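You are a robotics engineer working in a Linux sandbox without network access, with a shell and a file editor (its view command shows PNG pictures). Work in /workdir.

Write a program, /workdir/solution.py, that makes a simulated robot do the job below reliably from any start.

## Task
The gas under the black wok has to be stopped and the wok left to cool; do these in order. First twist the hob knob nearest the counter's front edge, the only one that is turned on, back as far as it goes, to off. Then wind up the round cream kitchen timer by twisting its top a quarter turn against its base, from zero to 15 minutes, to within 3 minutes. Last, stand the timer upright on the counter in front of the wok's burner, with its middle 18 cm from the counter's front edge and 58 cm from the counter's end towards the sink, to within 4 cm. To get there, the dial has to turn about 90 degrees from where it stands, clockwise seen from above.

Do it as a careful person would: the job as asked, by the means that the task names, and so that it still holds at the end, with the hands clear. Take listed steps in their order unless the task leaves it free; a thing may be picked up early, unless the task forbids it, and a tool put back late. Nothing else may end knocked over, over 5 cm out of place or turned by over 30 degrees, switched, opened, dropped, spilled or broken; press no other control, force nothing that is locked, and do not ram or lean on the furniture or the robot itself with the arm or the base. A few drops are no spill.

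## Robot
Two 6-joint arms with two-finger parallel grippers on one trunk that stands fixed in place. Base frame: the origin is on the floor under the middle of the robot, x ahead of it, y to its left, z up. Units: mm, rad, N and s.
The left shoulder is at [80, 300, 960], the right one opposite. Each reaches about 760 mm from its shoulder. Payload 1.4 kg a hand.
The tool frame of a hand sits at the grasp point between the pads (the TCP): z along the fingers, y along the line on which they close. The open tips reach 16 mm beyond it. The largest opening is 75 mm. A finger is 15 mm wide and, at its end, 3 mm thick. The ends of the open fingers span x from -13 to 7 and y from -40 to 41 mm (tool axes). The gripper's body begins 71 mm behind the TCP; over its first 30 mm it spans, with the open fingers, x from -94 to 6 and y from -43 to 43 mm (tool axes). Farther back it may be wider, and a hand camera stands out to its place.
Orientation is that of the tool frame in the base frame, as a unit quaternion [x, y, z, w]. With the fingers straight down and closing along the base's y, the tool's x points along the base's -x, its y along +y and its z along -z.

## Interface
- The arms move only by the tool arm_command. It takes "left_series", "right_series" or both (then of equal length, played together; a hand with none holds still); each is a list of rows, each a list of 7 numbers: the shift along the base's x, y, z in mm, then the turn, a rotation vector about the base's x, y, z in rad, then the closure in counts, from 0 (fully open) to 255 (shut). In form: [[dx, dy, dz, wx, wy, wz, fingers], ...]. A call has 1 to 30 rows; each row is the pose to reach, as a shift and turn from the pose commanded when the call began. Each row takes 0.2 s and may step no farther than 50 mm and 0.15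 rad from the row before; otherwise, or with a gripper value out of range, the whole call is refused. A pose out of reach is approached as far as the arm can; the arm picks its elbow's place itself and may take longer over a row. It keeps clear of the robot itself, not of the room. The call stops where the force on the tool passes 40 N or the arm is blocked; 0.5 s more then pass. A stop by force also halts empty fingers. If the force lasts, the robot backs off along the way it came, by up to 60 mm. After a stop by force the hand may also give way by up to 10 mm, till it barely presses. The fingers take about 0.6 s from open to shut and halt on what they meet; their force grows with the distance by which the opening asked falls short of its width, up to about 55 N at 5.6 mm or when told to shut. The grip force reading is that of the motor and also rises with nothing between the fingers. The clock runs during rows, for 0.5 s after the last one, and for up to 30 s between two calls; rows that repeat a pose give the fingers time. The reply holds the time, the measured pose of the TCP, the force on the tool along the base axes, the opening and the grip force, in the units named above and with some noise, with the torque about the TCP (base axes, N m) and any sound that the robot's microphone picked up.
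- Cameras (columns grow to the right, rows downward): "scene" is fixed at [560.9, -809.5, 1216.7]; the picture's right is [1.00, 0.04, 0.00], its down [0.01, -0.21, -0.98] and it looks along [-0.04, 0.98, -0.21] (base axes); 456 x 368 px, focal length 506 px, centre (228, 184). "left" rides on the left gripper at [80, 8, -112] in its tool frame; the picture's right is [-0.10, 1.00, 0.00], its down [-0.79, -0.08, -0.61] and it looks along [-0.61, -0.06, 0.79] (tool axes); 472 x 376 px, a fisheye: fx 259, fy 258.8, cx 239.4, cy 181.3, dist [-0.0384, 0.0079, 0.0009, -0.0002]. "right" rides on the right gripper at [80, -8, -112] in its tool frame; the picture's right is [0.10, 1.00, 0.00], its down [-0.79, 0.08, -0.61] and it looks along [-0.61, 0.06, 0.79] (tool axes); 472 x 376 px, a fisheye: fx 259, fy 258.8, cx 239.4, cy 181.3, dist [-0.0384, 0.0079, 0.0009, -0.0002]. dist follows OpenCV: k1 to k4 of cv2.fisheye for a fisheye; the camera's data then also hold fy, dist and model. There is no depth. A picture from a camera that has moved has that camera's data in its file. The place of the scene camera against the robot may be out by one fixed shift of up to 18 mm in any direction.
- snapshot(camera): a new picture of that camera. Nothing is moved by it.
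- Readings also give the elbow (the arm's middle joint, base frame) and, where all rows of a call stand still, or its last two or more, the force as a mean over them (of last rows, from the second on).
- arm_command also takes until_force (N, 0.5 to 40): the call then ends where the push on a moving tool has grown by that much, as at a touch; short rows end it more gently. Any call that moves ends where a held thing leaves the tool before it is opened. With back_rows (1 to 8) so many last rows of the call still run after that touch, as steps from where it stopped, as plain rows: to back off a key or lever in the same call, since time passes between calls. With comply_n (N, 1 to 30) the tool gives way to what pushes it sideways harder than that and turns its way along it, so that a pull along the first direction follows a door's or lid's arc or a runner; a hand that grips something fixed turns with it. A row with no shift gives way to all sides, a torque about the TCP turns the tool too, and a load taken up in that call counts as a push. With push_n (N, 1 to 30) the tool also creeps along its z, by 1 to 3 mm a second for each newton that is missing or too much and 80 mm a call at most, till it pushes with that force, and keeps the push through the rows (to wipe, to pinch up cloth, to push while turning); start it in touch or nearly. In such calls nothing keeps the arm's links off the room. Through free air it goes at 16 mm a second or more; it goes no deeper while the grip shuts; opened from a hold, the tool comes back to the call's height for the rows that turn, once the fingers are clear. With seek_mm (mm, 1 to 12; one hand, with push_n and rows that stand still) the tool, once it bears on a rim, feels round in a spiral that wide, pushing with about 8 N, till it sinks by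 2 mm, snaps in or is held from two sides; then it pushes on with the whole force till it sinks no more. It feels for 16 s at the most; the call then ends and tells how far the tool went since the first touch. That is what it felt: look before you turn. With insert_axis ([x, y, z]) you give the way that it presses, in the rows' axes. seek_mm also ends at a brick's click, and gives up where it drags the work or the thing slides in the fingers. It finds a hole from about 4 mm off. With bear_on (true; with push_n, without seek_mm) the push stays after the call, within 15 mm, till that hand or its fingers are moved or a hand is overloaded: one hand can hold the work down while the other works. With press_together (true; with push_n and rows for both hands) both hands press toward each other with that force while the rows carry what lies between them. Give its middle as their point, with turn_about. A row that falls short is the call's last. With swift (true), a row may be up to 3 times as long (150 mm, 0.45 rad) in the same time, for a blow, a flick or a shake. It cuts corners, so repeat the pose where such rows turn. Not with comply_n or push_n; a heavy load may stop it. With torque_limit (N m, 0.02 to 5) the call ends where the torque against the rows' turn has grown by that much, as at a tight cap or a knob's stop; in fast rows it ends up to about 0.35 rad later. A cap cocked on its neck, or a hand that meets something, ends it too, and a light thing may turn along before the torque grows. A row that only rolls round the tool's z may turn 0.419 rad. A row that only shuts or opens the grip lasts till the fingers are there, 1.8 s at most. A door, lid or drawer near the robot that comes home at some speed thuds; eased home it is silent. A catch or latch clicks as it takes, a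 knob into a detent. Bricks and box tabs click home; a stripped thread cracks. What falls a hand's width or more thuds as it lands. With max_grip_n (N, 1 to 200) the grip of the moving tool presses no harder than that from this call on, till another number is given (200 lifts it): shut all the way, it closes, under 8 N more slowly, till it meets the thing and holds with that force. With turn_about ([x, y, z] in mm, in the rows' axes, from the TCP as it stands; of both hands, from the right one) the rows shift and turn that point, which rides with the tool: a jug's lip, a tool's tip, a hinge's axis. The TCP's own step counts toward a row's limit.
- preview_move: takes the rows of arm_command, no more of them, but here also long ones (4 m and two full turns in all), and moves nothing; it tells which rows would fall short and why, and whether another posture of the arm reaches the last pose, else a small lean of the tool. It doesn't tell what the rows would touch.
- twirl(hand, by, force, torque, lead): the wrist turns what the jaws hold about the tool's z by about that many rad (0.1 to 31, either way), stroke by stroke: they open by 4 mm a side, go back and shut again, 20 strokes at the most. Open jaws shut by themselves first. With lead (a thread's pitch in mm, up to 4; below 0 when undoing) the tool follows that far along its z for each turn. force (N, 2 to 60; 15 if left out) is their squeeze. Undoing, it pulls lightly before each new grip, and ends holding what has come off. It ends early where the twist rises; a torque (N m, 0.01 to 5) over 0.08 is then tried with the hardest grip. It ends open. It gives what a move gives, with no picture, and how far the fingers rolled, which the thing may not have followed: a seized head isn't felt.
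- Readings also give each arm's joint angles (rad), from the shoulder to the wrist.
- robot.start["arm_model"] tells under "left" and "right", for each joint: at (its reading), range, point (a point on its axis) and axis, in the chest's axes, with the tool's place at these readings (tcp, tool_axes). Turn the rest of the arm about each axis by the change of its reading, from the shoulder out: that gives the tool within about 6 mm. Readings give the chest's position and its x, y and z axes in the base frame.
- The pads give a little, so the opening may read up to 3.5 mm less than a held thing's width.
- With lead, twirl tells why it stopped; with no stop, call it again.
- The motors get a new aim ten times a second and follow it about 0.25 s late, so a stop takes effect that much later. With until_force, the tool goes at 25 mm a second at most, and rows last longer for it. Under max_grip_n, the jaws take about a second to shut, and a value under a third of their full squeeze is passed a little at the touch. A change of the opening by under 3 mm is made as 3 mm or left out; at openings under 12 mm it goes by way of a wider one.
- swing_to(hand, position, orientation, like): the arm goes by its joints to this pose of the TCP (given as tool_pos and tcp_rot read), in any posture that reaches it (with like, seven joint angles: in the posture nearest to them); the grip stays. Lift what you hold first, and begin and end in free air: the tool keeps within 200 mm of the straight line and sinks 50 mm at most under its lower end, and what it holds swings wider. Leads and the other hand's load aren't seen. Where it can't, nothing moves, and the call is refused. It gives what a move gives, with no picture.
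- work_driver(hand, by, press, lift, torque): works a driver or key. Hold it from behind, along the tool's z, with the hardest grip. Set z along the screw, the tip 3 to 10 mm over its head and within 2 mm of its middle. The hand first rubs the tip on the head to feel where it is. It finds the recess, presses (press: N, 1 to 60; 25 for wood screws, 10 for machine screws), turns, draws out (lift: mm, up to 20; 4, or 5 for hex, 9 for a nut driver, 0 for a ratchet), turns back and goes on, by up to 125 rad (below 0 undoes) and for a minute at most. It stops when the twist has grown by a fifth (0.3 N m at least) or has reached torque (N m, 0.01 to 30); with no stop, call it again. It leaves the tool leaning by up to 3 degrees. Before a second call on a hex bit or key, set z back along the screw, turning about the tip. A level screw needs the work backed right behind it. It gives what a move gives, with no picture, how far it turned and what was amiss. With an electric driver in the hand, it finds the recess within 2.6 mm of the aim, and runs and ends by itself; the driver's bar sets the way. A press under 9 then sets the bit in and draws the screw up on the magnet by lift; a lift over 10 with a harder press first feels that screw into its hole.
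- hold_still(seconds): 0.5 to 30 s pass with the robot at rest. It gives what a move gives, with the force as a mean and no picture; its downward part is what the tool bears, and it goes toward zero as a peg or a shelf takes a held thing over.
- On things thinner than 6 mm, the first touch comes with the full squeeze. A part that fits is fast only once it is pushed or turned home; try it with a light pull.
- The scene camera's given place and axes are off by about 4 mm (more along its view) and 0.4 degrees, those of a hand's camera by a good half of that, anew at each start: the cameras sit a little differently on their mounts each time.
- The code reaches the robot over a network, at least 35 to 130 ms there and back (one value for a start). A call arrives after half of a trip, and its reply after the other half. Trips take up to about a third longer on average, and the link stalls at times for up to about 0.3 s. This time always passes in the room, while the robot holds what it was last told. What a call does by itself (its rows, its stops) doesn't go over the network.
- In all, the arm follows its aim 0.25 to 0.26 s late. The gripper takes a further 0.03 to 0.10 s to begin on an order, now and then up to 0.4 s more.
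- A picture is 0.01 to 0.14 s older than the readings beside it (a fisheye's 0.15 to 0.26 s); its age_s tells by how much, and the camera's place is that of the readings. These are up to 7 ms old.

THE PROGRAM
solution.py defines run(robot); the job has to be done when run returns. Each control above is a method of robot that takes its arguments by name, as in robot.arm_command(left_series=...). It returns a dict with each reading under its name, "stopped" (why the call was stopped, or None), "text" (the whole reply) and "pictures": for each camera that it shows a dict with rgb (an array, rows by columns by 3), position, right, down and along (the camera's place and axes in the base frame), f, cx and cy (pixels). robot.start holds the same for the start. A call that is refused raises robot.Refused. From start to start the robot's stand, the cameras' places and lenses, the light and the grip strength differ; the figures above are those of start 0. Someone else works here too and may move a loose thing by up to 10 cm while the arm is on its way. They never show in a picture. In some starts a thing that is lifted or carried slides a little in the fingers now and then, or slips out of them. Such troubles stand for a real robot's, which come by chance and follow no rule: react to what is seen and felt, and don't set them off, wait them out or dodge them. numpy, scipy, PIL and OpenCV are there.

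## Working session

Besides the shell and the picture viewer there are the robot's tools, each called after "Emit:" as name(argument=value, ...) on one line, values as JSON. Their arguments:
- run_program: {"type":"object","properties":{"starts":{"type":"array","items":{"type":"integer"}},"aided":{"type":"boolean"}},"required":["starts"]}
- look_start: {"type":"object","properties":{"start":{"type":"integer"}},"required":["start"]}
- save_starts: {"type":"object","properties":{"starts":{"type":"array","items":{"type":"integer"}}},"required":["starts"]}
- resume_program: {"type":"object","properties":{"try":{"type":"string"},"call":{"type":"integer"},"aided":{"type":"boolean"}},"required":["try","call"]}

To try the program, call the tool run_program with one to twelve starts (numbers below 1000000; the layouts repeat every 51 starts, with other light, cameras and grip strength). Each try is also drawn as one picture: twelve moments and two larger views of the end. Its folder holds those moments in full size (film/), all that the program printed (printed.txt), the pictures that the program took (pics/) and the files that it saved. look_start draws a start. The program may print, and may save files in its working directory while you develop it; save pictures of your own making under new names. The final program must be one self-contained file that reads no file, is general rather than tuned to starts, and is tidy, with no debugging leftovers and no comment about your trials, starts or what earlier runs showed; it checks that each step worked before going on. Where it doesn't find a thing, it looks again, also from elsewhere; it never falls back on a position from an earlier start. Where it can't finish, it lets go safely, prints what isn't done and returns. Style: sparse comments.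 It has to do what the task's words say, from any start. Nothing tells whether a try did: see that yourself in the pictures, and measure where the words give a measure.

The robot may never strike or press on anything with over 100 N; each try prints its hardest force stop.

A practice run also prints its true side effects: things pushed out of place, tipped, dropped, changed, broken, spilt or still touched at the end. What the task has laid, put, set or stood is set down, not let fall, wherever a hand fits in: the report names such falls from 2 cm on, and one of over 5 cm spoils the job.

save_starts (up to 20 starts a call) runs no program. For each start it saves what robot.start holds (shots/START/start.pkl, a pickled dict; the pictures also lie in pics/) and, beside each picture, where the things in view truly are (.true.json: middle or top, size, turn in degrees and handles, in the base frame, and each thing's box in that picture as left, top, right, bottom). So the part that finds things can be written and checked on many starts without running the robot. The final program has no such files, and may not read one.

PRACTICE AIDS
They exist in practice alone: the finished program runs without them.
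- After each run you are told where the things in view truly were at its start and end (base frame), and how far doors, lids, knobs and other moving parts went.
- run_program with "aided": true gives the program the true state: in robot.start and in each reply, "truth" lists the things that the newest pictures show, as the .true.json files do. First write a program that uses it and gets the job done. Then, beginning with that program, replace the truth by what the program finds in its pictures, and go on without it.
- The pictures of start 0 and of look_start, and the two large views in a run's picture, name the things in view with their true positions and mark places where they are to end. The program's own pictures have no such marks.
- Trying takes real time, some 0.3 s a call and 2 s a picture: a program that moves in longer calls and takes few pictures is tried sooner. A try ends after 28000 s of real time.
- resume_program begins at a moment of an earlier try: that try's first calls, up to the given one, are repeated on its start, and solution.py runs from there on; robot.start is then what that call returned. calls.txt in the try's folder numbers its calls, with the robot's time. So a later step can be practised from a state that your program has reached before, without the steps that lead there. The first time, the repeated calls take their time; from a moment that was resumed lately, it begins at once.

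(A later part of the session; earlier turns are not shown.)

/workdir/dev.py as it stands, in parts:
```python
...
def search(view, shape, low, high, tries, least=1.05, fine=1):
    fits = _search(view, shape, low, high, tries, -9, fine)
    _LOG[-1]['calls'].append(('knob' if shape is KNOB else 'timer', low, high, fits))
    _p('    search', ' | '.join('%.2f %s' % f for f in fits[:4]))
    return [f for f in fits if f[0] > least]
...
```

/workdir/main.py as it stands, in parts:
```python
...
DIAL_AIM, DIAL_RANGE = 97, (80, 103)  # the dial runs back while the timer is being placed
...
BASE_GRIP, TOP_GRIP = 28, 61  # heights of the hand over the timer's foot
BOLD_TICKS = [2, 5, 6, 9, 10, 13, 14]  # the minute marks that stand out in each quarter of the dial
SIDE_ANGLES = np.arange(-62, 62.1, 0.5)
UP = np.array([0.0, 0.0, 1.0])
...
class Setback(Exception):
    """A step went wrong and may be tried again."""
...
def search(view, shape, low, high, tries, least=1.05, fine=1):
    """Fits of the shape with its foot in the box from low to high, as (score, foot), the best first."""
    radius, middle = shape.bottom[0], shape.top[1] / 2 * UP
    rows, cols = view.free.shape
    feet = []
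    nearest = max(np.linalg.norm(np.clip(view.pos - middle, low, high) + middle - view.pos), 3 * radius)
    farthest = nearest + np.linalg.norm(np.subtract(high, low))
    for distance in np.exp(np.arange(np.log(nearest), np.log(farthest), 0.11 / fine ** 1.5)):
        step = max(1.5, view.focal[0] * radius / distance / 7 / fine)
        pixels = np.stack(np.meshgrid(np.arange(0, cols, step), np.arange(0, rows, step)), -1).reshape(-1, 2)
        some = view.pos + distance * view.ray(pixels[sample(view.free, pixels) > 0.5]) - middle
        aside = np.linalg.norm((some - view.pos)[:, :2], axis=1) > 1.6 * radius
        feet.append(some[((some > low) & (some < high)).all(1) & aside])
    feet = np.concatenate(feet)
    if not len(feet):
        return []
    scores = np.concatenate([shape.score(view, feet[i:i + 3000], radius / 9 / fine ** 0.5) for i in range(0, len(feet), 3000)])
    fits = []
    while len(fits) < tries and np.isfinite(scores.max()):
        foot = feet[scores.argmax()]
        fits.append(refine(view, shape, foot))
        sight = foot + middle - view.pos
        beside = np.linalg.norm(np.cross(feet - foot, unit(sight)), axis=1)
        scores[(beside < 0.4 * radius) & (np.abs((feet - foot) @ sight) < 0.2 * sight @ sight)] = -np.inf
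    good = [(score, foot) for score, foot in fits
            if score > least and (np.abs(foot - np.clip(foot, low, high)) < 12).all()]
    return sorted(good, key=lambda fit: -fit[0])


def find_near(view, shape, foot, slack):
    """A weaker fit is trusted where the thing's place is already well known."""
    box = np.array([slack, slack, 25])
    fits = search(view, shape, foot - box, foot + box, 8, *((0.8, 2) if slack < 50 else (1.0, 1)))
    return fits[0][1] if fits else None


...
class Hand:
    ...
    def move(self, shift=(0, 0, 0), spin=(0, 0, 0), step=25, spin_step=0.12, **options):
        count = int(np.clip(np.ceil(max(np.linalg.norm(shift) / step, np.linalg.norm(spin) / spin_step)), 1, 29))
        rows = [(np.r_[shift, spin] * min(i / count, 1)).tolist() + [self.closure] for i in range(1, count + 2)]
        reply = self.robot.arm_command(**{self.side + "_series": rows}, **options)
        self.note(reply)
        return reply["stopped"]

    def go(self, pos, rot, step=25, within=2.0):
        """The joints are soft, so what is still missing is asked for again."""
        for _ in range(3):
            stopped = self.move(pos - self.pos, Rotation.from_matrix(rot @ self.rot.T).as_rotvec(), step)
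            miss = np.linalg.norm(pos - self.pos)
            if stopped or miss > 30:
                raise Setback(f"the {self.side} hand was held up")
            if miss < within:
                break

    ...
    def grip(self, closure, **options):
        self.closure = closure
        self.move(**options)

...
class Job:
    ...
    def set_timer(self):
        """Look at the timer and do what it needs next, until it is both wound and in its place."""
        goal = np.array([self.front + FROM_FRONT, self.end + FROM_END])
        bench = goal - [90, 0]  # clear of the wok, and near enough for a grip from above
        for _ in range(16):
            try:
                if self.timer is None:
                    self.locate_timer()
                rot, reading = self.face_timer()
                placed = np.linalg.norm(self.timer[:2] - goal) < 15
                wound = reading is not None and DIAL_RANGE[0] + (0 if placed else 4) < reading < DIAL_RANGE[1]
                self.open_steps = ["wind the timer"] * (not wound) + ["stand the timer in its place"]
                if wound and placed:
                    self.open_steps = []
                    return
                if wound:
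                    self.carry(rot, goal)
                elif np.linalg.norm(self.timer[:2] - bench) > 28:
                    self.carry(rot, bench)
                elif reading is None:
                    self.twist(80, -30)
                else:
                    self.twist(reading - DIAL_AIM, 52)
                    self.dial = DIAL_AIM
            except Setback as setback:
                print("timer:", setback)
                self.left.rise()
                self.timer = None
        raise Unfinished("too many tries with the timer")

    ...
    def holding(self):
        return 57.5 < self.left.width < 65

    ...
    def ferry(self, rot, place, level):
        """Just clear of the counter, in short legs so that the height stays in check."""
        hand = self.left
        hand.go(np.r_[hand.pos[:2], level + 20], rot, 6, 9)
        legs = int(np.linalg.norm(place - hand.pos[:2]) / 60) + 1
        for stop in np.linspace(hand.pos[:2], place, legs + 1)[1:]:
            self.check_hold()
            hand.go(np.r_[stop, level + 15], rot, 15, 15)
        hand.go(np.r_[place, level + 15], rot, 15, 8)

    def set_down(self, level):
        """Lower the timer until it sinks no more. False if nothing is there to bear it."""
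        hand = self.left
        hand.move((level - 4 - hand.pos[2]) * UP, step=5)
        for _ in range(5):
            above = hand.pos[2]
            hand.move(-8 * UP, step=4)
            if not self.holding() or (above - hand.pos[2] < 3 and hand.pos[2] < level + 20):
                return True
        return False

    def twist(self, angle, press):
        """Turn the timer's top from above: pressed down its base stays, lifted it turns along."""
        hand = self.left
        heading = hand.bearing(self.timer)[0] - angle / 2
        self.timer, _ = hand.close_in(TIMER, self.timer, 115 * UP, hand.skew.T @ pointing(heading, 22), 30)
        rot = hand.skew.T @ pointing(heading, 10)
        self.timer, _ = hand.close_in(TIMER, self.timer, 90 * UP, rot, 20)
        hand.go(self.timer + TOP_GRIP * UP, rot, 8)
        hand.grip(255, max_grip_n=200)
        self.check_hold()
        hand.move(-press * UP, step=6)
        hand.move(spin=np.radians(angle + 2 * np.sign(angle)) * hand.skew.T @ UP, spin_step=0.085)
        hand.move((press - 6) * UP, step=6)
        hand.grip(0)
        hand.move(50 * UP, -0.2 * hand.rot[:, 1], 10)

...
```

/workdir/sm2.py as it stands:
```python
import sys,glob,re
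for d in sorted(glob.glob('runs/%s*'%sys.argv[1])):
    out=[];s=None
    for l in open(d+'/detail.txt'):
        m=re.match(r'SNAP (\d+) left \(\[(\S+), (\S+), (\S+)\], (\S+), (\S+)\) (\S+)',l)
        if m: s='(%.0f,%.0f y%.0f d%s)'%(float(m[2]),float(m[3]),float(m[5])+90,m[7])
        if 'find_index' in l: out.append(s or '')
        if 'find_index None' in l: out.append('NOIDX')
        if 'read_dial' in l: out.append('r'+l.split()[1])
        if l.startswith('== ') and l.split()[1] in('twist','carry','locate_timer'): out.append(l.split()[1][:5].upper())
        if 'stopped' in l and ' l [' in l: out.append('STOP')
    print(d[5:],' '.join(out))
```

```bash
cd /workdir && sed -n 300,330p main.py; grep -n "==\|SNAP\| l \[" runs/020_start110/detail.txt | tail -n 130 | cut -c1-220
```

```text
def flame_burns(view):
    red, green, blue = np.moveaxis(view.rgb, 2, 0)
    row, col = np.nonzero((blue > 120) & (blue > 2.2 * red) & (blue > 1.4 * green))
    over_hob = view.ray(np.c_[col, row])[:, 1] > 0.1
    return over_hob.sum() > 25


def find_border(view, axis, along, height):
    """Where the wooden top ends, going from under the camera against x or y. None if unclear."""
    across = view.pos[axis] + np.arange(70, -240, -2.0)
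    points = np.full((len(across), len(along), 3), float(height))
    points[..., axis], points[..., 1 - axis] = across[:, None], along
    tones = view.at(points)
    warmth = np.ma.masked_array(tones[..., 1], tones[..., 3] < 1)
    warmth = np.ma.minimum(warmth, np.percentile(warmth.filled(0), 75))
    inside, drop = np.zeros((2, len(across)))
    for i in range(10, len(across) - 10):
        inner, outer = warmth[i - 10:i].mean(0), warmth[i + 1:i + 11].mean(0)
        if (inner - outer).count() > len(along) / 4:
            inside[i], drop[i] = np.ma.median(inner), np.ma.median(inner - outer)
    borders = across[(drop > 0.08) & (drop == ndimage.maximum_filter1d(drop, 21)) & (inside > inside.max() - 0.08)]
    return borders[0] if len(borders) else None


def unroll(view, foot, heights):
    """The near side of the timer as a flat strip, with the heading that each column faces."""
    headings = np.degrees(facing(view, foot[None], 31)[0][0]) % 360 + SIDE_ANGLES
    return headings, view.at(foot + 31 * radial(np.radians(headings)) + heights[:, None, None] * UP)


def find_index(view, foot):
366:  t308 l [ -0.2  -1.3 -23.9] [ 4.9 11.  -0.2] 0 -> [390.0, 232.3, 999.2] F [-0.1, 2.1, -0.7] w 74.8 
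367:SNAP 44 left ([386.0, 234.0, 922.0], -102.0, 0) 112.1 -0.0
370:  t311 l [  0.9  -3.3 -33.6] [0.5 1.  0.1] 0 -> [391.0, 229.7, 968.8] F [-3.4, 0.8, -1.1] w 74.8 
371:  t312 l [-0.1 -0.7 -3.2] [ 0.1 -0.1  0. ] 0 -> [391.6, 228.5, 967.7] F [0.5, 1.1, 1.5] w 74.8 
372:  t312 l [-0.7  0.5 -2.1] [-0.   0.1  0.1] 0 -> [390.7, 229.1, 964.2] F [0.9, 0.8, 1.3] w 74.8 
373:  t314 l [0 0 0] [0. 0. 0.] 255 -> [390.7, 229.2, 964.2] F [0.5, 1.3, 2.1] w 60.5 
374:  t316 l [ -0.  -0. -52.] [0. 0. 0.] 255 -> [390.0, 228.8, 958.5] F [-2.4, 1.7, 27.2] w 60.5 
375:  t318 l [0. 0. 0.] [-0.6 -0.  18.5] 255 -> [391.9, 230.6, 958.6] F [-4.6, 1.3, 25.2] w 60.5 
376:  t320 l [ 0.  0. 46.] [0. 0. 0.] 255 -> [394.7, 230.4, 965.0] F [-4.6, 1.2, 2.4] w 60.5 
377:  t321 l [0 0 0] [0. 0. 0.] 0 -> [394.2, 230.2, 961.1] F [-1.4, -0.1, 1.7] w 74.6 
378:  t323 l [ 0.  0. 50.] [  0.4 -11.5   0.1] 0 -> [390.1, 228.7, 1002.5] F [1.7, 1.1, 0.7] w 74.6 
379:== face_timer
380:  t325 l [-96.8  14.5  22.2] [ -0.5 -24.1 -10.5] 0 -> [292.0, 244.4, 1027.5] F [2.6, 1.1, 4.1] w 74.6 
381:  t326 l [ 1.3 -1.2 -2.8] [ 0.5  0.5 -0.5] 0 -> [293.6, 242.6, 1024.9] F [-0.9, 1.3, 0.0] w 74.6 
382:SNAP 45 left ([388.0, 233.0, 922.0], -102.0, 0) 92.9 -0.0
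385:  t327 l [ 2.4 -1.7 10. ] [-0.1  0.3  0.2] 0 -> [297.8, 240.7, 1032.6] F [-1.0, -0.2, -2.5] w 74.6 
386:  t328 l [-1.8  0.2  2.3] [-0.2  0.2  0.3] 0 -> [296.9, 240.9, 1034.9] F [-0.5, 1.6, -1.8] w 74.6 
387:SNAP 46 left ([388.0, 233.0, 922.0], -102.0, 0) 92.7 -0.0
390:  t330 l [ 42.4  -6.2 -41.2] [ 0.  -0.2 -0.1] 0 -> [337.5, 233.9, 997.9] F [-0.6, -1.4, 0.5] w 74.6 
391:  t331 l [ 1.8  0.8 -4.2] [ 0.1 -0.1 -0.3] 0 -> [338.9, 234.8, 994.2] F [-0.9, -1.6, 2.4] w 74.6 
392:SNAP 47 left ([388.0, 233.0, 922.0], -102.0, 0) 92.4 -0.0
397:== carry [483.7 230.1]
398:  t334 l [ 54.2  -6.7 -50.6] [0.1 0.2 0. ] 0 -> [392.6, 227.6, 942.4] F [-1.6, -1.4, 0.9] w 74.6 
399:  t336 l [0 0 0] [0. 0. 0.] 255 -> [392.7, 227.8, 941.4] F [-3.3, -1.0, 0.2] w 60.9 
400:== ferry [483.7 230.1] 941.4
401:  t337 l [ 0.  0. 20.] [-0.5 -0.3  0.2] 255 -> [386.7, 229.7, 947.6] F [0.8, -0.6, -3.2] w 60.9 
402:  t339 l [ 6.  -1.9 13.8] [-0.5 -2.3  0.4] 255 -> [391.6, 228.2, 959.1] F [1.4, 0.1, -4.6] w 60.9 
403:  t341 l [46.1  0.9 -2.7] [-0.1 -0.7 -0.2] 255 -> [441.0, 227.8, 965.4] F [-2.2, 0.1, -0.2] w 59.2 
404:  t342 l [42.7  2.3 -9. ] [ 0.5  2.  -0.2] 255 -> [487.7, 228.9, 964.9] F [-8.0, -0.1, 0.5] w 59.2 
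405:  t343 l [-4.   1.2 -8.5] [0.3 1.7 0.1] 255 -> [488.1, 228.8, 964.7] F [-0.1, -0.8, 2.7] w 59.2 
406:  t344 l [-4.4  1.3 -8.3] [0.4 1.2 0.2] 255 -> [488.9, 228.9, 964.6] F [-0.1, -0.3, 5.1] w 59.2 
407:  t345 l [-5.2  1.2 -8.2] [0.2 1.5 0. ] 255 -> [489.1, 228.9, 964.1] F [-1.1, 0.1, 7.0] w 59.2 
408:== set_down 941.4
409:  t347 l [ -0.   -0.  -26.7] [0. 0. 0.] 255 -> [502.2, 226.5, 963.9] F [-4.0, 0.1, 13.1] w 59.2 
410:  t348 l [-0. -0. -8.] [0. 0. 0.] 255 -> [506.1, 225.6, 963.9] F [-4.2, 0.1, 14.8] w 59.0 
411:  t349 l [-0. -0. -8.] [0. 0. 0.] 255 -> [512.5, 223.8, 964.1] F [-4.7, -0.2, 14.6] w 59.0 
412:  t351 l [-0. -0. -8.] [0. 0. 0.] 255 -> [518.3, 222.7, 964.4] F [-5.2, -0.1, 15.7] w 59.0 
413:  t352 l [-0. -0. -8.] [0. 0. 0.] 255 -> [522.2, 221.6, 964.5] F [-6.8, 0.9, 17.1] w 59.2 
414:  t353 l [-0. -0. -8.] [0. 0. 0.] 255 -> [529.9, 219.9, 964.6] F [-4.7, 0.8, 16.8] w 59.2 
415:== ferry [392.7 227.8] 941.4
416:  t354 l [ 0.   0.  -3.2] [ 3.5 15.3 -0. ] 255 -> [542.6, 218.1, 962.5] F [-7.7, 1.3, 15.8] w 59.2 
417:  t356 l [-12.7   1.8  -1.1] [ 0.7  2.8 -0. ] 255 -> [539.0, 218.9, 960.8] F [-2.7, 0.3, 16.9] w 59.0 
418:  t357 l [-9.1  1.   0.6] [0.2 1.7 0.1] 255 -> [533.5, 219.8, 958.2] F [0.5, 0.3, 15.6] w 59.2 
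419:  t359 l [-46.9   2.7  -1.8] [-0.3  0.3 -0. ] 255 -> [511.5, 222.6, 968.1] F [-1.3, -0.5, 2.4] w 59.2 stopped in row 5 (left hand): the arm was blocked; the commanded pose is now the measured one stops so far: 1
420:  t360 l [0 0 0] [0. 0. 0.] 0 -> [508.2, 223.0, 965.3] F [2.1, 0.3, 1.2] w 75.0  stops so far: 1
421:  t362 l [-81.5  10.6  64.7] [0. 0. 0.] 0 -> [424.6, 233.8, 1024.2] F [2.6, 0.2, 0.7] w 75.0  stops so far: 1
422:== locate_timer
423:  t364 l [ -74.6 -133.8   85.8] [  1.7   8.2 -16.4] 0 -> [348.0, 99.2, 1109.8] F [-0.7, 2.5, -1.4] w 75.0  stops so far: 1
424:SNAP 48 left ([501.0, 229.0, 922.0], -131.0, 0) 60.4 -0.0
427:== face_timer
428:  t367 l [ 54.6 132.  -81.5] [-4.6 -6.2 19. ] 0 -> [403.1, 231.8, 1027.8] F [1.3, -1.4, 2.0] w 75.0  stops so far: 1
429:SNAP 49 left ([501.0, 229.0, 922.0], -131.0, 0) 60.1 -0.0
432:  t369 l [2.2 6.1 4.2] [-0.4 -0.9 -0.4] 0 -> [404.8, 237.7, 1030.9] F [3.5, -1.0, 1.9] w 75.0  stops so far: 1
433:SNAP 50 left ([501.0, 229.0, 922.0], -131.0, 0) 60.0 -0.0
436:  t371 l [ 45.6  -6.5 -38.6] [ 0.1  0.1 -0.1] 0 -> [446.5, 231.4, 993.1] F [-1.4, 0.3, -0.1] w 75.0  stops so far: 1
437:  t372 l [ 3.9 -0.2 -0.8] [0.1 0.3 0. ] 0 -> [450.6, 230.6, 990.1] F [-2.8, 0.1, -1.8] w 75.0  stops so far: 1
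438:  t373 l [-0.2  0.6  2.2] [0.  0.  0.3] 0 -> [451.9, 231.7, 993.5] F [-0.3, -1.3, 0.4] w 75.0  stops so far: 1
439:SNAP 51 left ([501.0, 229.0, 922.0], -131.0, 0) 59.5 -0.0
444:== carry [393.7 230.1]
445:  t376 l [ 54.5  -7.4 -49.9] [0.1 0.1 0. ] 0 -> [502.9, 223.3, 943.0] F [-4.4, -0.4, 0.3] w 75.0  stops so far: 1
446:  t377 l [3.5 1.  0.6] [-0.1 -0.4 -0.1] 0 -> [508.3, 224.4, 946.0] F [-3.1, -0.8, -0.1] w 75.0  stops so far: 1
447:  t378 l [-1.9 -0.1 -2.4] [ 0.1  0.1 -0.2] 0 -> [508.9, 223.9, 946.5] F [-0.4, -1.0, 1.6] w 75.0  stops so far: 1
448:  t379 l [0 0 0] [0. 0. 0.] 255 -> [509.4, 224.0, 946.7] F [0.8, -1.0, 3.1] w 60.1  stops so far: 1
449:== ferry [393.7 230.1] 946.7
450:  t381 l [ 0.  0. 20.] [0.1 0.5 0.1] 255 -> [502.2, 225.5, 948.1] F [-1.4, 0.2, -4.1] w 60.1  stops so far: 1
451:  t382 l [ 7.2 -1.5 18.6] [-0.4 -2.6  0.3] 255 -> [509.4, 224.2, 962.9] F [2.0, 0.7, -2.7] w 60.1  stops so far: 1
452:  t384 l [-57.8   2.9  -1.2] [-0.3 -0.8  0. ] 255 -> [454.3, 229.1, 968.1] F [5.0, -1.1, 0.7] w 60.1  stops so far: 1
453:  t385 l [-60.6   1.   -6.4] [ 0.   0.3 -0. ] 255 -> [394.6, 228.5, 964.6] F [3.3, -0.3, -0.2] w 60.1  stops so far: 1
454:  t386 l [-0.9  1.6 -2.9] [0.2 1.1 0.2] 255 -> [390.4, 230.3, 960.6] F [-1.8, 0.6, -3.1] w 60.1  stops so far: 1
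455:== set_down 946.7
456:  t388 l [ -0.   -0.  -17.9] [0. 0. 0.] 255 -> [391.3, 230.2, 947.6] F [-0.2, -0.2, 1.2] w 60.1  stops so far: 1
457:  t389 l [-0. -0. -8.] [0. 0. 0.] 255 -> [395.8, 229.0, 948.2] F [0.0, 0.1, 4.3] w 60.1  stops so far: 1
458:  t390 l [0 0 0] [0. 0. 0.] 0 -> [395.8, 228.8, 946.9] F [0.0, 0.5, 1.4] w 75.0  stops so far: 1
459:  t392 l [-56.4   8.7  50. ] [ 0.3  1.4 -0.2] 0 -> [339.7, 237.3, 993.3] F [-1.2, 1.6, -2.9] w 75.0  stops so far: 1
460:== face_timer
461:  t393 l [1.2 1.2 5.2] [ 0.9  1.8 -1.6] 0 -> [341.4, 237.6, 999.5] F [-1.6, 0.4, -2.2] w 75.0  stops so far: 1
462:SNAP 52 left ([388.0, 234.0, 922.0], -131.0, 0) 58.4 -0.0
467:== twist -39.0 52
468:  t396 l [52.4 -8.3 33.1] [-1.2 25.1 17.9] 0 -> [392.3, 228.3, 1033.0] F [-3.5, -0.5, -1.1] w 75.0  stops so far: 1
469:SNAP 53 left ([388.0, 234.0, 922.0], -131.0, 0) 58.2 -0.0
472:  t397 l [  4.9   3.8 -11. ] [-0.3 -0.2  0.7] 0 -> [399.5, 233.3, 1025.0] F [-0.2, -0.8, 1.8] w 75.0  stops so far: 1
473:  t398 l [-2.3 -1.2 -3. ] [-0.1  0.2 -0.2] 0 -> [397.2, 233.5, 1019.7] F [1.7, -1.5, 1.2] w 75.0  stops so far: 1
474:  t399 l [-0.  -1.4  2.3] [-0.3 -0.6 -0.3] 0 -> [397.2, 231.9, 1019.7] F [2.4, -1.1, -0.6] w 75.0  stops so far: 1
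475:SNAP 54 left ([388.0, 234.0, 922.0], -131.0, 0) 57.8 -0.0
478:  t401 l [ -0.1  -0.3 -22.9] [-0.6 11.2 -0.6] 0 -> [396.9, 230.1, 1000.0] F [-5.7, 0.2, -2.7] w 75.0  stops so far: 1
479:  t402 l [ 0.2  1.5 -3.2] [ 0.  1. -0.] 0 -> [396.4, 231.8, 997.4] F [-3.6, 0.1, -1.7] w 75.0  stops so far: 1
480:SNAP 55 left ([388.0, 234.0, 922.0], -131.0, 0) 57.5 -0.0
483:  t404 l [ -1.   -0.5 -31.8] [-0.1  0.4 -0.1] 0 -> [396.6, 232.4, 967.4] F [0.2, -0.8, 1.3] w 75.0  stops so far: 1
484:  t405 l [-1.2 -1.1 -1.8] [ 0.  -0.2 -0.2] 0 -> [395.2, 231.7, 964.4] F [1.2, -0.7, 1.1] w 75.0  stops so far: 1
485:  t407 l [0 0 0] [0. 0. 0.] 255 -> [395.4, 231.2, 964.3] F [2.5, -0.6, 3.0] w 60.7  stops so far: 1
486:  t409 l [ -0.  -0. -52.] [0. 0. 0.] 255 -> [393.4, 232.4, 960.1] F [-1.3, 0.0, 27.8] w 60.7  stops so far: 1
487:  t412 l [0. 0. 0.] [  1.4   0.  -41. ] 255 -> [392.5, 229.1, 959.0] F [-5.7, 0.3, 23.9] w 60.5  stops so far: 1
488:  t414 l [ 0.  0. 46.] [0. 0. 0.] 255 -> [394.8, 229.2, 965.4] F [-5.8, 0.8, 0.7] w 60.7  stops so far: 1
489:  t415 l [0 0 0] [0. 0. 0.] 0 -> [393.2, 231.0, 958.4] F [-1.9, 0.8, -1.1] w 74.8  stops so far: 1
490:  t417 l [ 0.  0. 50.] [ -5.6 -10.    0.1] 0 -> [394.1, 230.9, 1002.5] F [0.8, -1.1, 0.0] w 74.8  stops so far: 1
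491:== face_timer
492:  t419 l [-96.6  12.9  22.3] [ -7.8 -24.5  21.2] 0 -> [296.2, 244.2, 1027.2] F [-0.3, -0.9, -0.7] w 74.8  stops so far: 1
493:  t420 l [ 1.3 -0.4 -2.4] [-0.2  0.4  0.4] 0 -> [298.4, 243.3, 1027.3] F [-1.1, 0.2, 1.8] w 74.8  stops so far: 1
494:  t421 l [-0.9  0.5 -2.5] [0.  0.7 0.2] 0 -> [298.6, 243.5, 1024.6] F [-0.5, -1.0, -0.1] w 74.8  stops so far: 1
495:SNAP 56 left ([390.0, 234.0, 922.0], -131.0, 0) 96.7 -0.0
498:  t422 l [ 4.3 -1.7  9. ] [-0.1  0.   0. ] 0 -> [301.9, 241.8, 1029.8] F [-1.4, 0.1, -3.0] w 74.8  stops so far: 1
499:  t423 l [ 1.  -0.   3.8] [-0.1 -0.2  0. ] 0 -> [303.3, 242.4, 1032.9] F [-0.2, -1.4, -1.4] w 74.8  stops so far: 1
500:SNAP 57 left ([390.0, 234.0, 922.0], -131.0, 0) 96.4 -0.0
503:  t425 l [-8.5 -0.8  4.4] [ 0.2 -0.2 -0.1] 0 -> [295.8, 242.5, 1036.9] F [0.7, 1.1, -1.9] w 74.8  stops so far: 1
504:SNAP 58 left ([390.0, 234.0, 922.0], -131.0, 0) 96.3 -0.0
507:  t427 l [ 45.1  -7.8 -41.9] [-0.1 -0.2  0.1] 0 -> [339.0, 234.2, 1000.7] F [-0.9, -1.2, 0.5] w 74.8  stops so far: 1
508:  t428 l [ 1.9  0.5 -5.7] [ 0.1  0.5 -0.4] 0 -> [341.3, 234.2, 995.4] F [-1.0, -0.6, 2.5] w 74.8  stops so far: 1
509:SNAP 59 left ([390.0, 234.0, 922.0], -131.0, 0) 96.0 -0.0
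514:== carry [483.7 230.1]
515:  t431 l [ 54.6  -5.8 -51.9] [ 0.1  0.  -0.1] 0 -> [396.5, 228.3, 943.1] F [-0.6, -0.7, 1.2] w 74.8  stops so far: 1
516:  t433 l [0 0 0] [0. 0. 0.] 255 -> [396.8, 228.4, 943.3] F [-1.1, -1.4, 2.1] w 60.7  stops so far: 1
517:== ferry [483.7 230.1] 943.3
518:  t434 l [ 0.  0. 20.] [-0.1 -0.1  0.1] 255 -> [390.8, 230.4, 946.8] F [0.0, -0.8, -5.6] w 60.7  stops so far: 1
519:  t436 l [ 6.  -2.  16.5] [-0.7 -2.6  0.2] 255 -> [395.0, 228.6, 962.3] F [1.1, -0.2, -3.9] w 60.7  stops so far: 1
520:  t437 l [44.4  0.7 -4. ] [ 0.1 -0.3  0.1] 255 -> [437.4, 227.8, 962.2] F [-3.7, 0.3, -2.7] w 60.7  stops so far: 1
521:  t439 l [46.3  2.3 -3.9] [ 0.3 -0.1 -0.2] 255 -> [483.5, 230.6, 957.5] F [-4.1, 0.8, -3.1] w 60.7  stops so far: 1
522:  t440 l [ 0.2 -0.5  0.8] [-0.1  0.4  0. ] 255 -> [486.2, 229.8, 960.2] F [-3.5, 1.2, -3.0] w 60.7  stops so far: 1
523:== set_down 943.3
524:  t441 l [ -0.   -0.  -20.9] [0. 0. 0.] 255 -> [487.4, 230.1, 944.6] F [-0.8, -0.6, 1.4] w 60.7  stops so far: 1
525:  t442 l [-0. -0. -8.] [0. 0. 0.] 255 -> [491.3, 229.3, 944.9] F [-1.0, 0.3, 2.9] w 60.7  stops so far: 1
526:  t444 l [0 0 0] [0. 0. 0.] 0 -> [491.7, 229.2, 944.1] F [-1.1, -0.2, 1.6] w 74.8  stops so far: 1
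527:  t446 l [-54.8   7.   52. ] [0.4 2.3 0.1] 0 -> [440.5, 237.0, 990.2] F [2.3, 0.0, -0.3] w 74.8  stops so far: 1
528:== face_timer
529:  t447 l [-5.1 -0.5  4.1] [-2.9 -1.2  2.3] 0 -> [434.9, 236.1, 996.4] F [2.8, -0.1, 1.4] w 74.8  stops so far: 1
530:  t448 l [ 0.5  0.4 -2.1] [-0.1 -0.2  0.2] 0 -> [435.0, 236.2, 995.8] F [1.9, 0.3, 1.4] w 74.8  stops so far: 1
531:SNAP 60 left ([484.0, 233.0, 922.0], -129.0, 0) 99.1 -0.0
536:== withdraw
537:  t449 l [0 0 0] [0. 0. 0.] 0 -> [434.9, 236.2, 995.7] F [2.0, -0.9, 1.9] w 74.8  stops so far: 1
538:  t451 l [-38.6   4.9  34.3] [0. 0. 0.] 0 -> [397.2, 241.8, 1026.3] F [2.2, 0.2, -1.1] w 74.8  stops so far: 1
539:  t452 l [-67.2  58.2  23.7] [ 5.5 22.9 -5.3] 0 -> [326.6, 297.7, 1053.0] F [-0.4, -0.7, -0.6] w 74.8  stops so far: 1
```

```bash
cd /workdir && python3 sm2.py 019; python3 sm2.py 020; ls runs/019_start109 runs/019_start109/film; cat runs/019_start109/printed.txt
```

```text
019_start101 LOCAT (490,0 y0 d0.0) r2.0 CARRY (405,229 y8 d0.1) r2.5 TWIST (407,230 y7 d94.2) r94.5 CARRY (504,225 y7 d93.2) r95.5
019_start102 LOCAT (540,0 y0 d0.0) r1.5 CARRY (449,232 y-4 d0.0) r1.5 TWIST (456,222 y-33 d67.8) r68.5 TWIST (455,222 y-35 d93.9) r94.0 CARRY (549,229 y-41 d84.2) r85.0 CARRY (536,231 y-41 d82.7) r82.5
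019_start103 LOCAT (490,-50 y0 d0.0) r1.5 CARRY (414,184 y0 d0.0) r2.0 TWIST (417,183 y1 d95.8) r97.5 CARRY (505,186 y0 d94.5) r96.5
019_start104 LOCAT (490,0 y0 d0.0) r1.5 CARRY (406,228 y1 d0.1) r1.5 TWIST (407,229 y1 d95.6) r97.5 CARRY (498,229 y0 d94.3) r95.5
019_start105 LOCAT (540,0 y0 d0.0) r0.5 CARRY (444,230 y0 d0.0) r2.0 TWIST (445,228 y-6 d89.5) r90.5 CARRY (536,230 y-5 d88.1) r88.5
019_start106 LOCAT (490,-50 y0 d0.0) r2.0 CARRY (404,177 y0 d0.0) r1.0 TWIST (404,178 y-2 d94.7) r97.0 CARRY (495,173 y-2 d93.7) r96.5
019_start107 LOCAT (490,0 y0 d0.0) r2.0 CARRY (393,226 y0 d0.0) r2.0 TWIST (400,213 y-28 d67.8) r68.5 TWIST (402,211 y-32 d91.6) r91.5 CARRY (489,224 y-32 d90.1) r90.0
019_start108 LOCAT (540,0 y0 d0.0) r2.0 CARRY (454,228 y0 d0.1) r2.0 TWIST (457,227 y-2 d93.9) r95.0 CARRY (540,229 y-2 d92.4) r93.5
019_start109 LOCAT (490,-50 y0 d0.0) r2.0 CARRY (393,183 y6 d0.0) r1.5 TWIST (394,183 y3 d93.2) r95.0 CARRY STOP LOCAT (421,180 y4 d90.9) r92.5 CARRY (491,176 y4 d89.6) r91.0
019_start110 LOCAT (490,0 y0 d0.0) r2.5 CARRY (393,230 y0 d0.1) r1.5 TWIST (396,226 y-6 d89.8) r90.5 CARRY (476,234 y12 d124.8) r65.5 CARRY (393,231 y11 d123.2) r65.0 TWIST (395,230 y10 d153.8) r94.0 CARRY (483,232 y13 d158.4) r98.0
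020_start102 LOCAT (540,0 y0 d0.0) r0.5 CARRY (449,232 y0 d0.1) r1.0 TWIST LOCAT (453,227 y258 d0.1) NOIDX TWIST (445,229 y-20 d0.1) r0.5 TWIST (453,221 y-47 d71.3) r69.5 TWIST (457,219 y-51 d93.8) r92.5 CARRY STOP LOCAT (465,227 y-37 d86.2) r86.0 CARRY (539,230 y-38 d85.2) r85.0
020_start110 LOCAT (490,0 y0 d0.0) r1.5 CARRY (387,236 y1 d0.6) r1.0 TWIST LOCAT (393,245 y259 d0.6) NOIDX TWIST STOP (390,254 y261 d45.3) NOIDX TWIST (383,247 y-19 d42.0) r42.0 TWIST (386,246 y-22 d93.7) r93.5 CARRY (477,234 y-12 d114.1) r113.0 CARRY (386,234 y-12 d112.9) r113.5 TWIST (388,233 y-12 d92.4) r93.0 CARRY STOP LOCAT (501,229 y-41 d59.5) r58.5 CARRY (388,234 y-41 d58.4) r58.0 TWIST (390,234 y-41 d96.0) r95.5 CARRY (484,233 y-39 d99.1) r98.5
runs/019_start109:
calls.txt
detail.txt
film
film.png
log.pkl
pics
printed.txt
solution.py

runs/019_start109/film:
00_0s.png
01_19s.png
02_38s.png
03_50s.png
04_69s.png
05_86s.png
06_104s.png
07_124s.png
08_147s.png
09_168s.png
10_199s.png
11_227s.png
timer: the left hand was held up
Gas off; the timer stands in its place and shows 15.2 minutes.
```

```bash
cd /workdir && cp main.py main_v2.py && python3 - <<'E'
s=open('main.py').read()
def rep(a,b):
    global s
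    assert s.count(a)==1,(s.count(a),a)
    s=s.replace(a,b)
rep('''        hand.go(np.r_[place, level + 15], rot, 15, 8)

    def set_down(self, level):
        """Lower the timer until it sinks no more. False if nothing is there to bear it."""
        hand = self.left
        hand.move((level - 4 - hand.pos[2]) * UP, step=5)
        for _ in range(5):
            above = hand.pos[2]
            hand.move(-8 * UP, step=4)
            if not self.holding() or (above - hand.pos[2] < 3 and hand.pos[2] < level + 20):
                return True
        return False
''','''        hand.go(np.r_[place, hand.pos[2]], rot, 15, 8)

    def set_down(self, level):
        """Lower the timer until it sinks no more. False if nothing is there to bear it."""
        hand = self.left
        aim = min(level - 4, hand.pos[2] - 10)
        hand.move((aim - hand.pos[2]) * UP, step=5)
        for _ in range(5):
            above, aim = hand.pos[2], aim - 8
            hand.move(-8 * UP, step=4)
            if not self.holding() or above - hand.pos[2] < 3:
                if hand.pos[2] - aim > 22:
                    hand.move((hand.pos[2] - aim - 14) * UP, step=6)
                return True
        return False
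''')
rep('''        """Turn the timer's top from above: pressed down its base stays, lifted it turns along."""''',
'''        """Turn the timer's top from above: pressed down its base stays, eased up it turns along."""''')
rep('''        hand.move(-press * UP, step=6)
        hand.move(spin=np.radians(angle + 2 * np.sign(angle)) * hand.skew.T @ UP, spin_step=0.085)
        hand.move((press - 6) * UP, step=6)
        hand.grip(0)
''','''        spin = np.radians(angle + 2 * np.sign(angle)) * hand.skew.T @ UP
        if (hand.move(-press * UP, step=6) or hand.move(spin=spin, spin_step=0.085)
                or hand.move((press - 6) * UP, step=6)):
            raise Setback("the twist was cut short")
        hand.grip(0)
''')
rep("self.twist(80, -30)","self.twist(80, EASE_UP)")
rep("self.twist(reading - DIAL_AIM, 52)","self.twist(reading - DIAL_AIM, PRESS_DOWN)")
rep('''BOLD_TICKS =''','''PRESS_DOWN, EASE_UP = 52, -15  # how far the soft arm is sent below where it holds the timer
BOLD_TICKS =''')
rep('''    box = np.array([slack, slack, 25])
    fits = search(view, shape, foot - box, foot + box, 8, *((0.8, 2) if slack < 50 else (1.0, 1)))
''','''    box = np.array([slack, slack, 25])
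    least, fine = (0.8, 2) if slack < 50 else (1.0, 1)
    fits = search(view, shape, foot - box, foot + box, 8, least, fine)
''')
rep('''    scores = np.concatenate([shape.score(view, feet[i:i + 3000], radius / 9 / fine ** 0.5) for i in range(0, len(feet), 3000)])
''','''    gap = radius / 9 / fine ** 0.5
    scores = np.concatenate([shape.score(view, feet[i:i + 3000], gap) for i in range(0, len(feet), 3000)])
''')
rep('''            if stopped or miss > 30:
                raise Setback(f"the {self.side} hand was held up")''','''            if stopped or miss > 30:
                raise Setback(stopped or f"the {self.side} hand fell short of its aim")''')
open('main.py','w').write(s)
E
cat main.py dev.py > solution.py; awk 'length>120' main.py; python3 -c "import solution"
```

```text
(no output)
```

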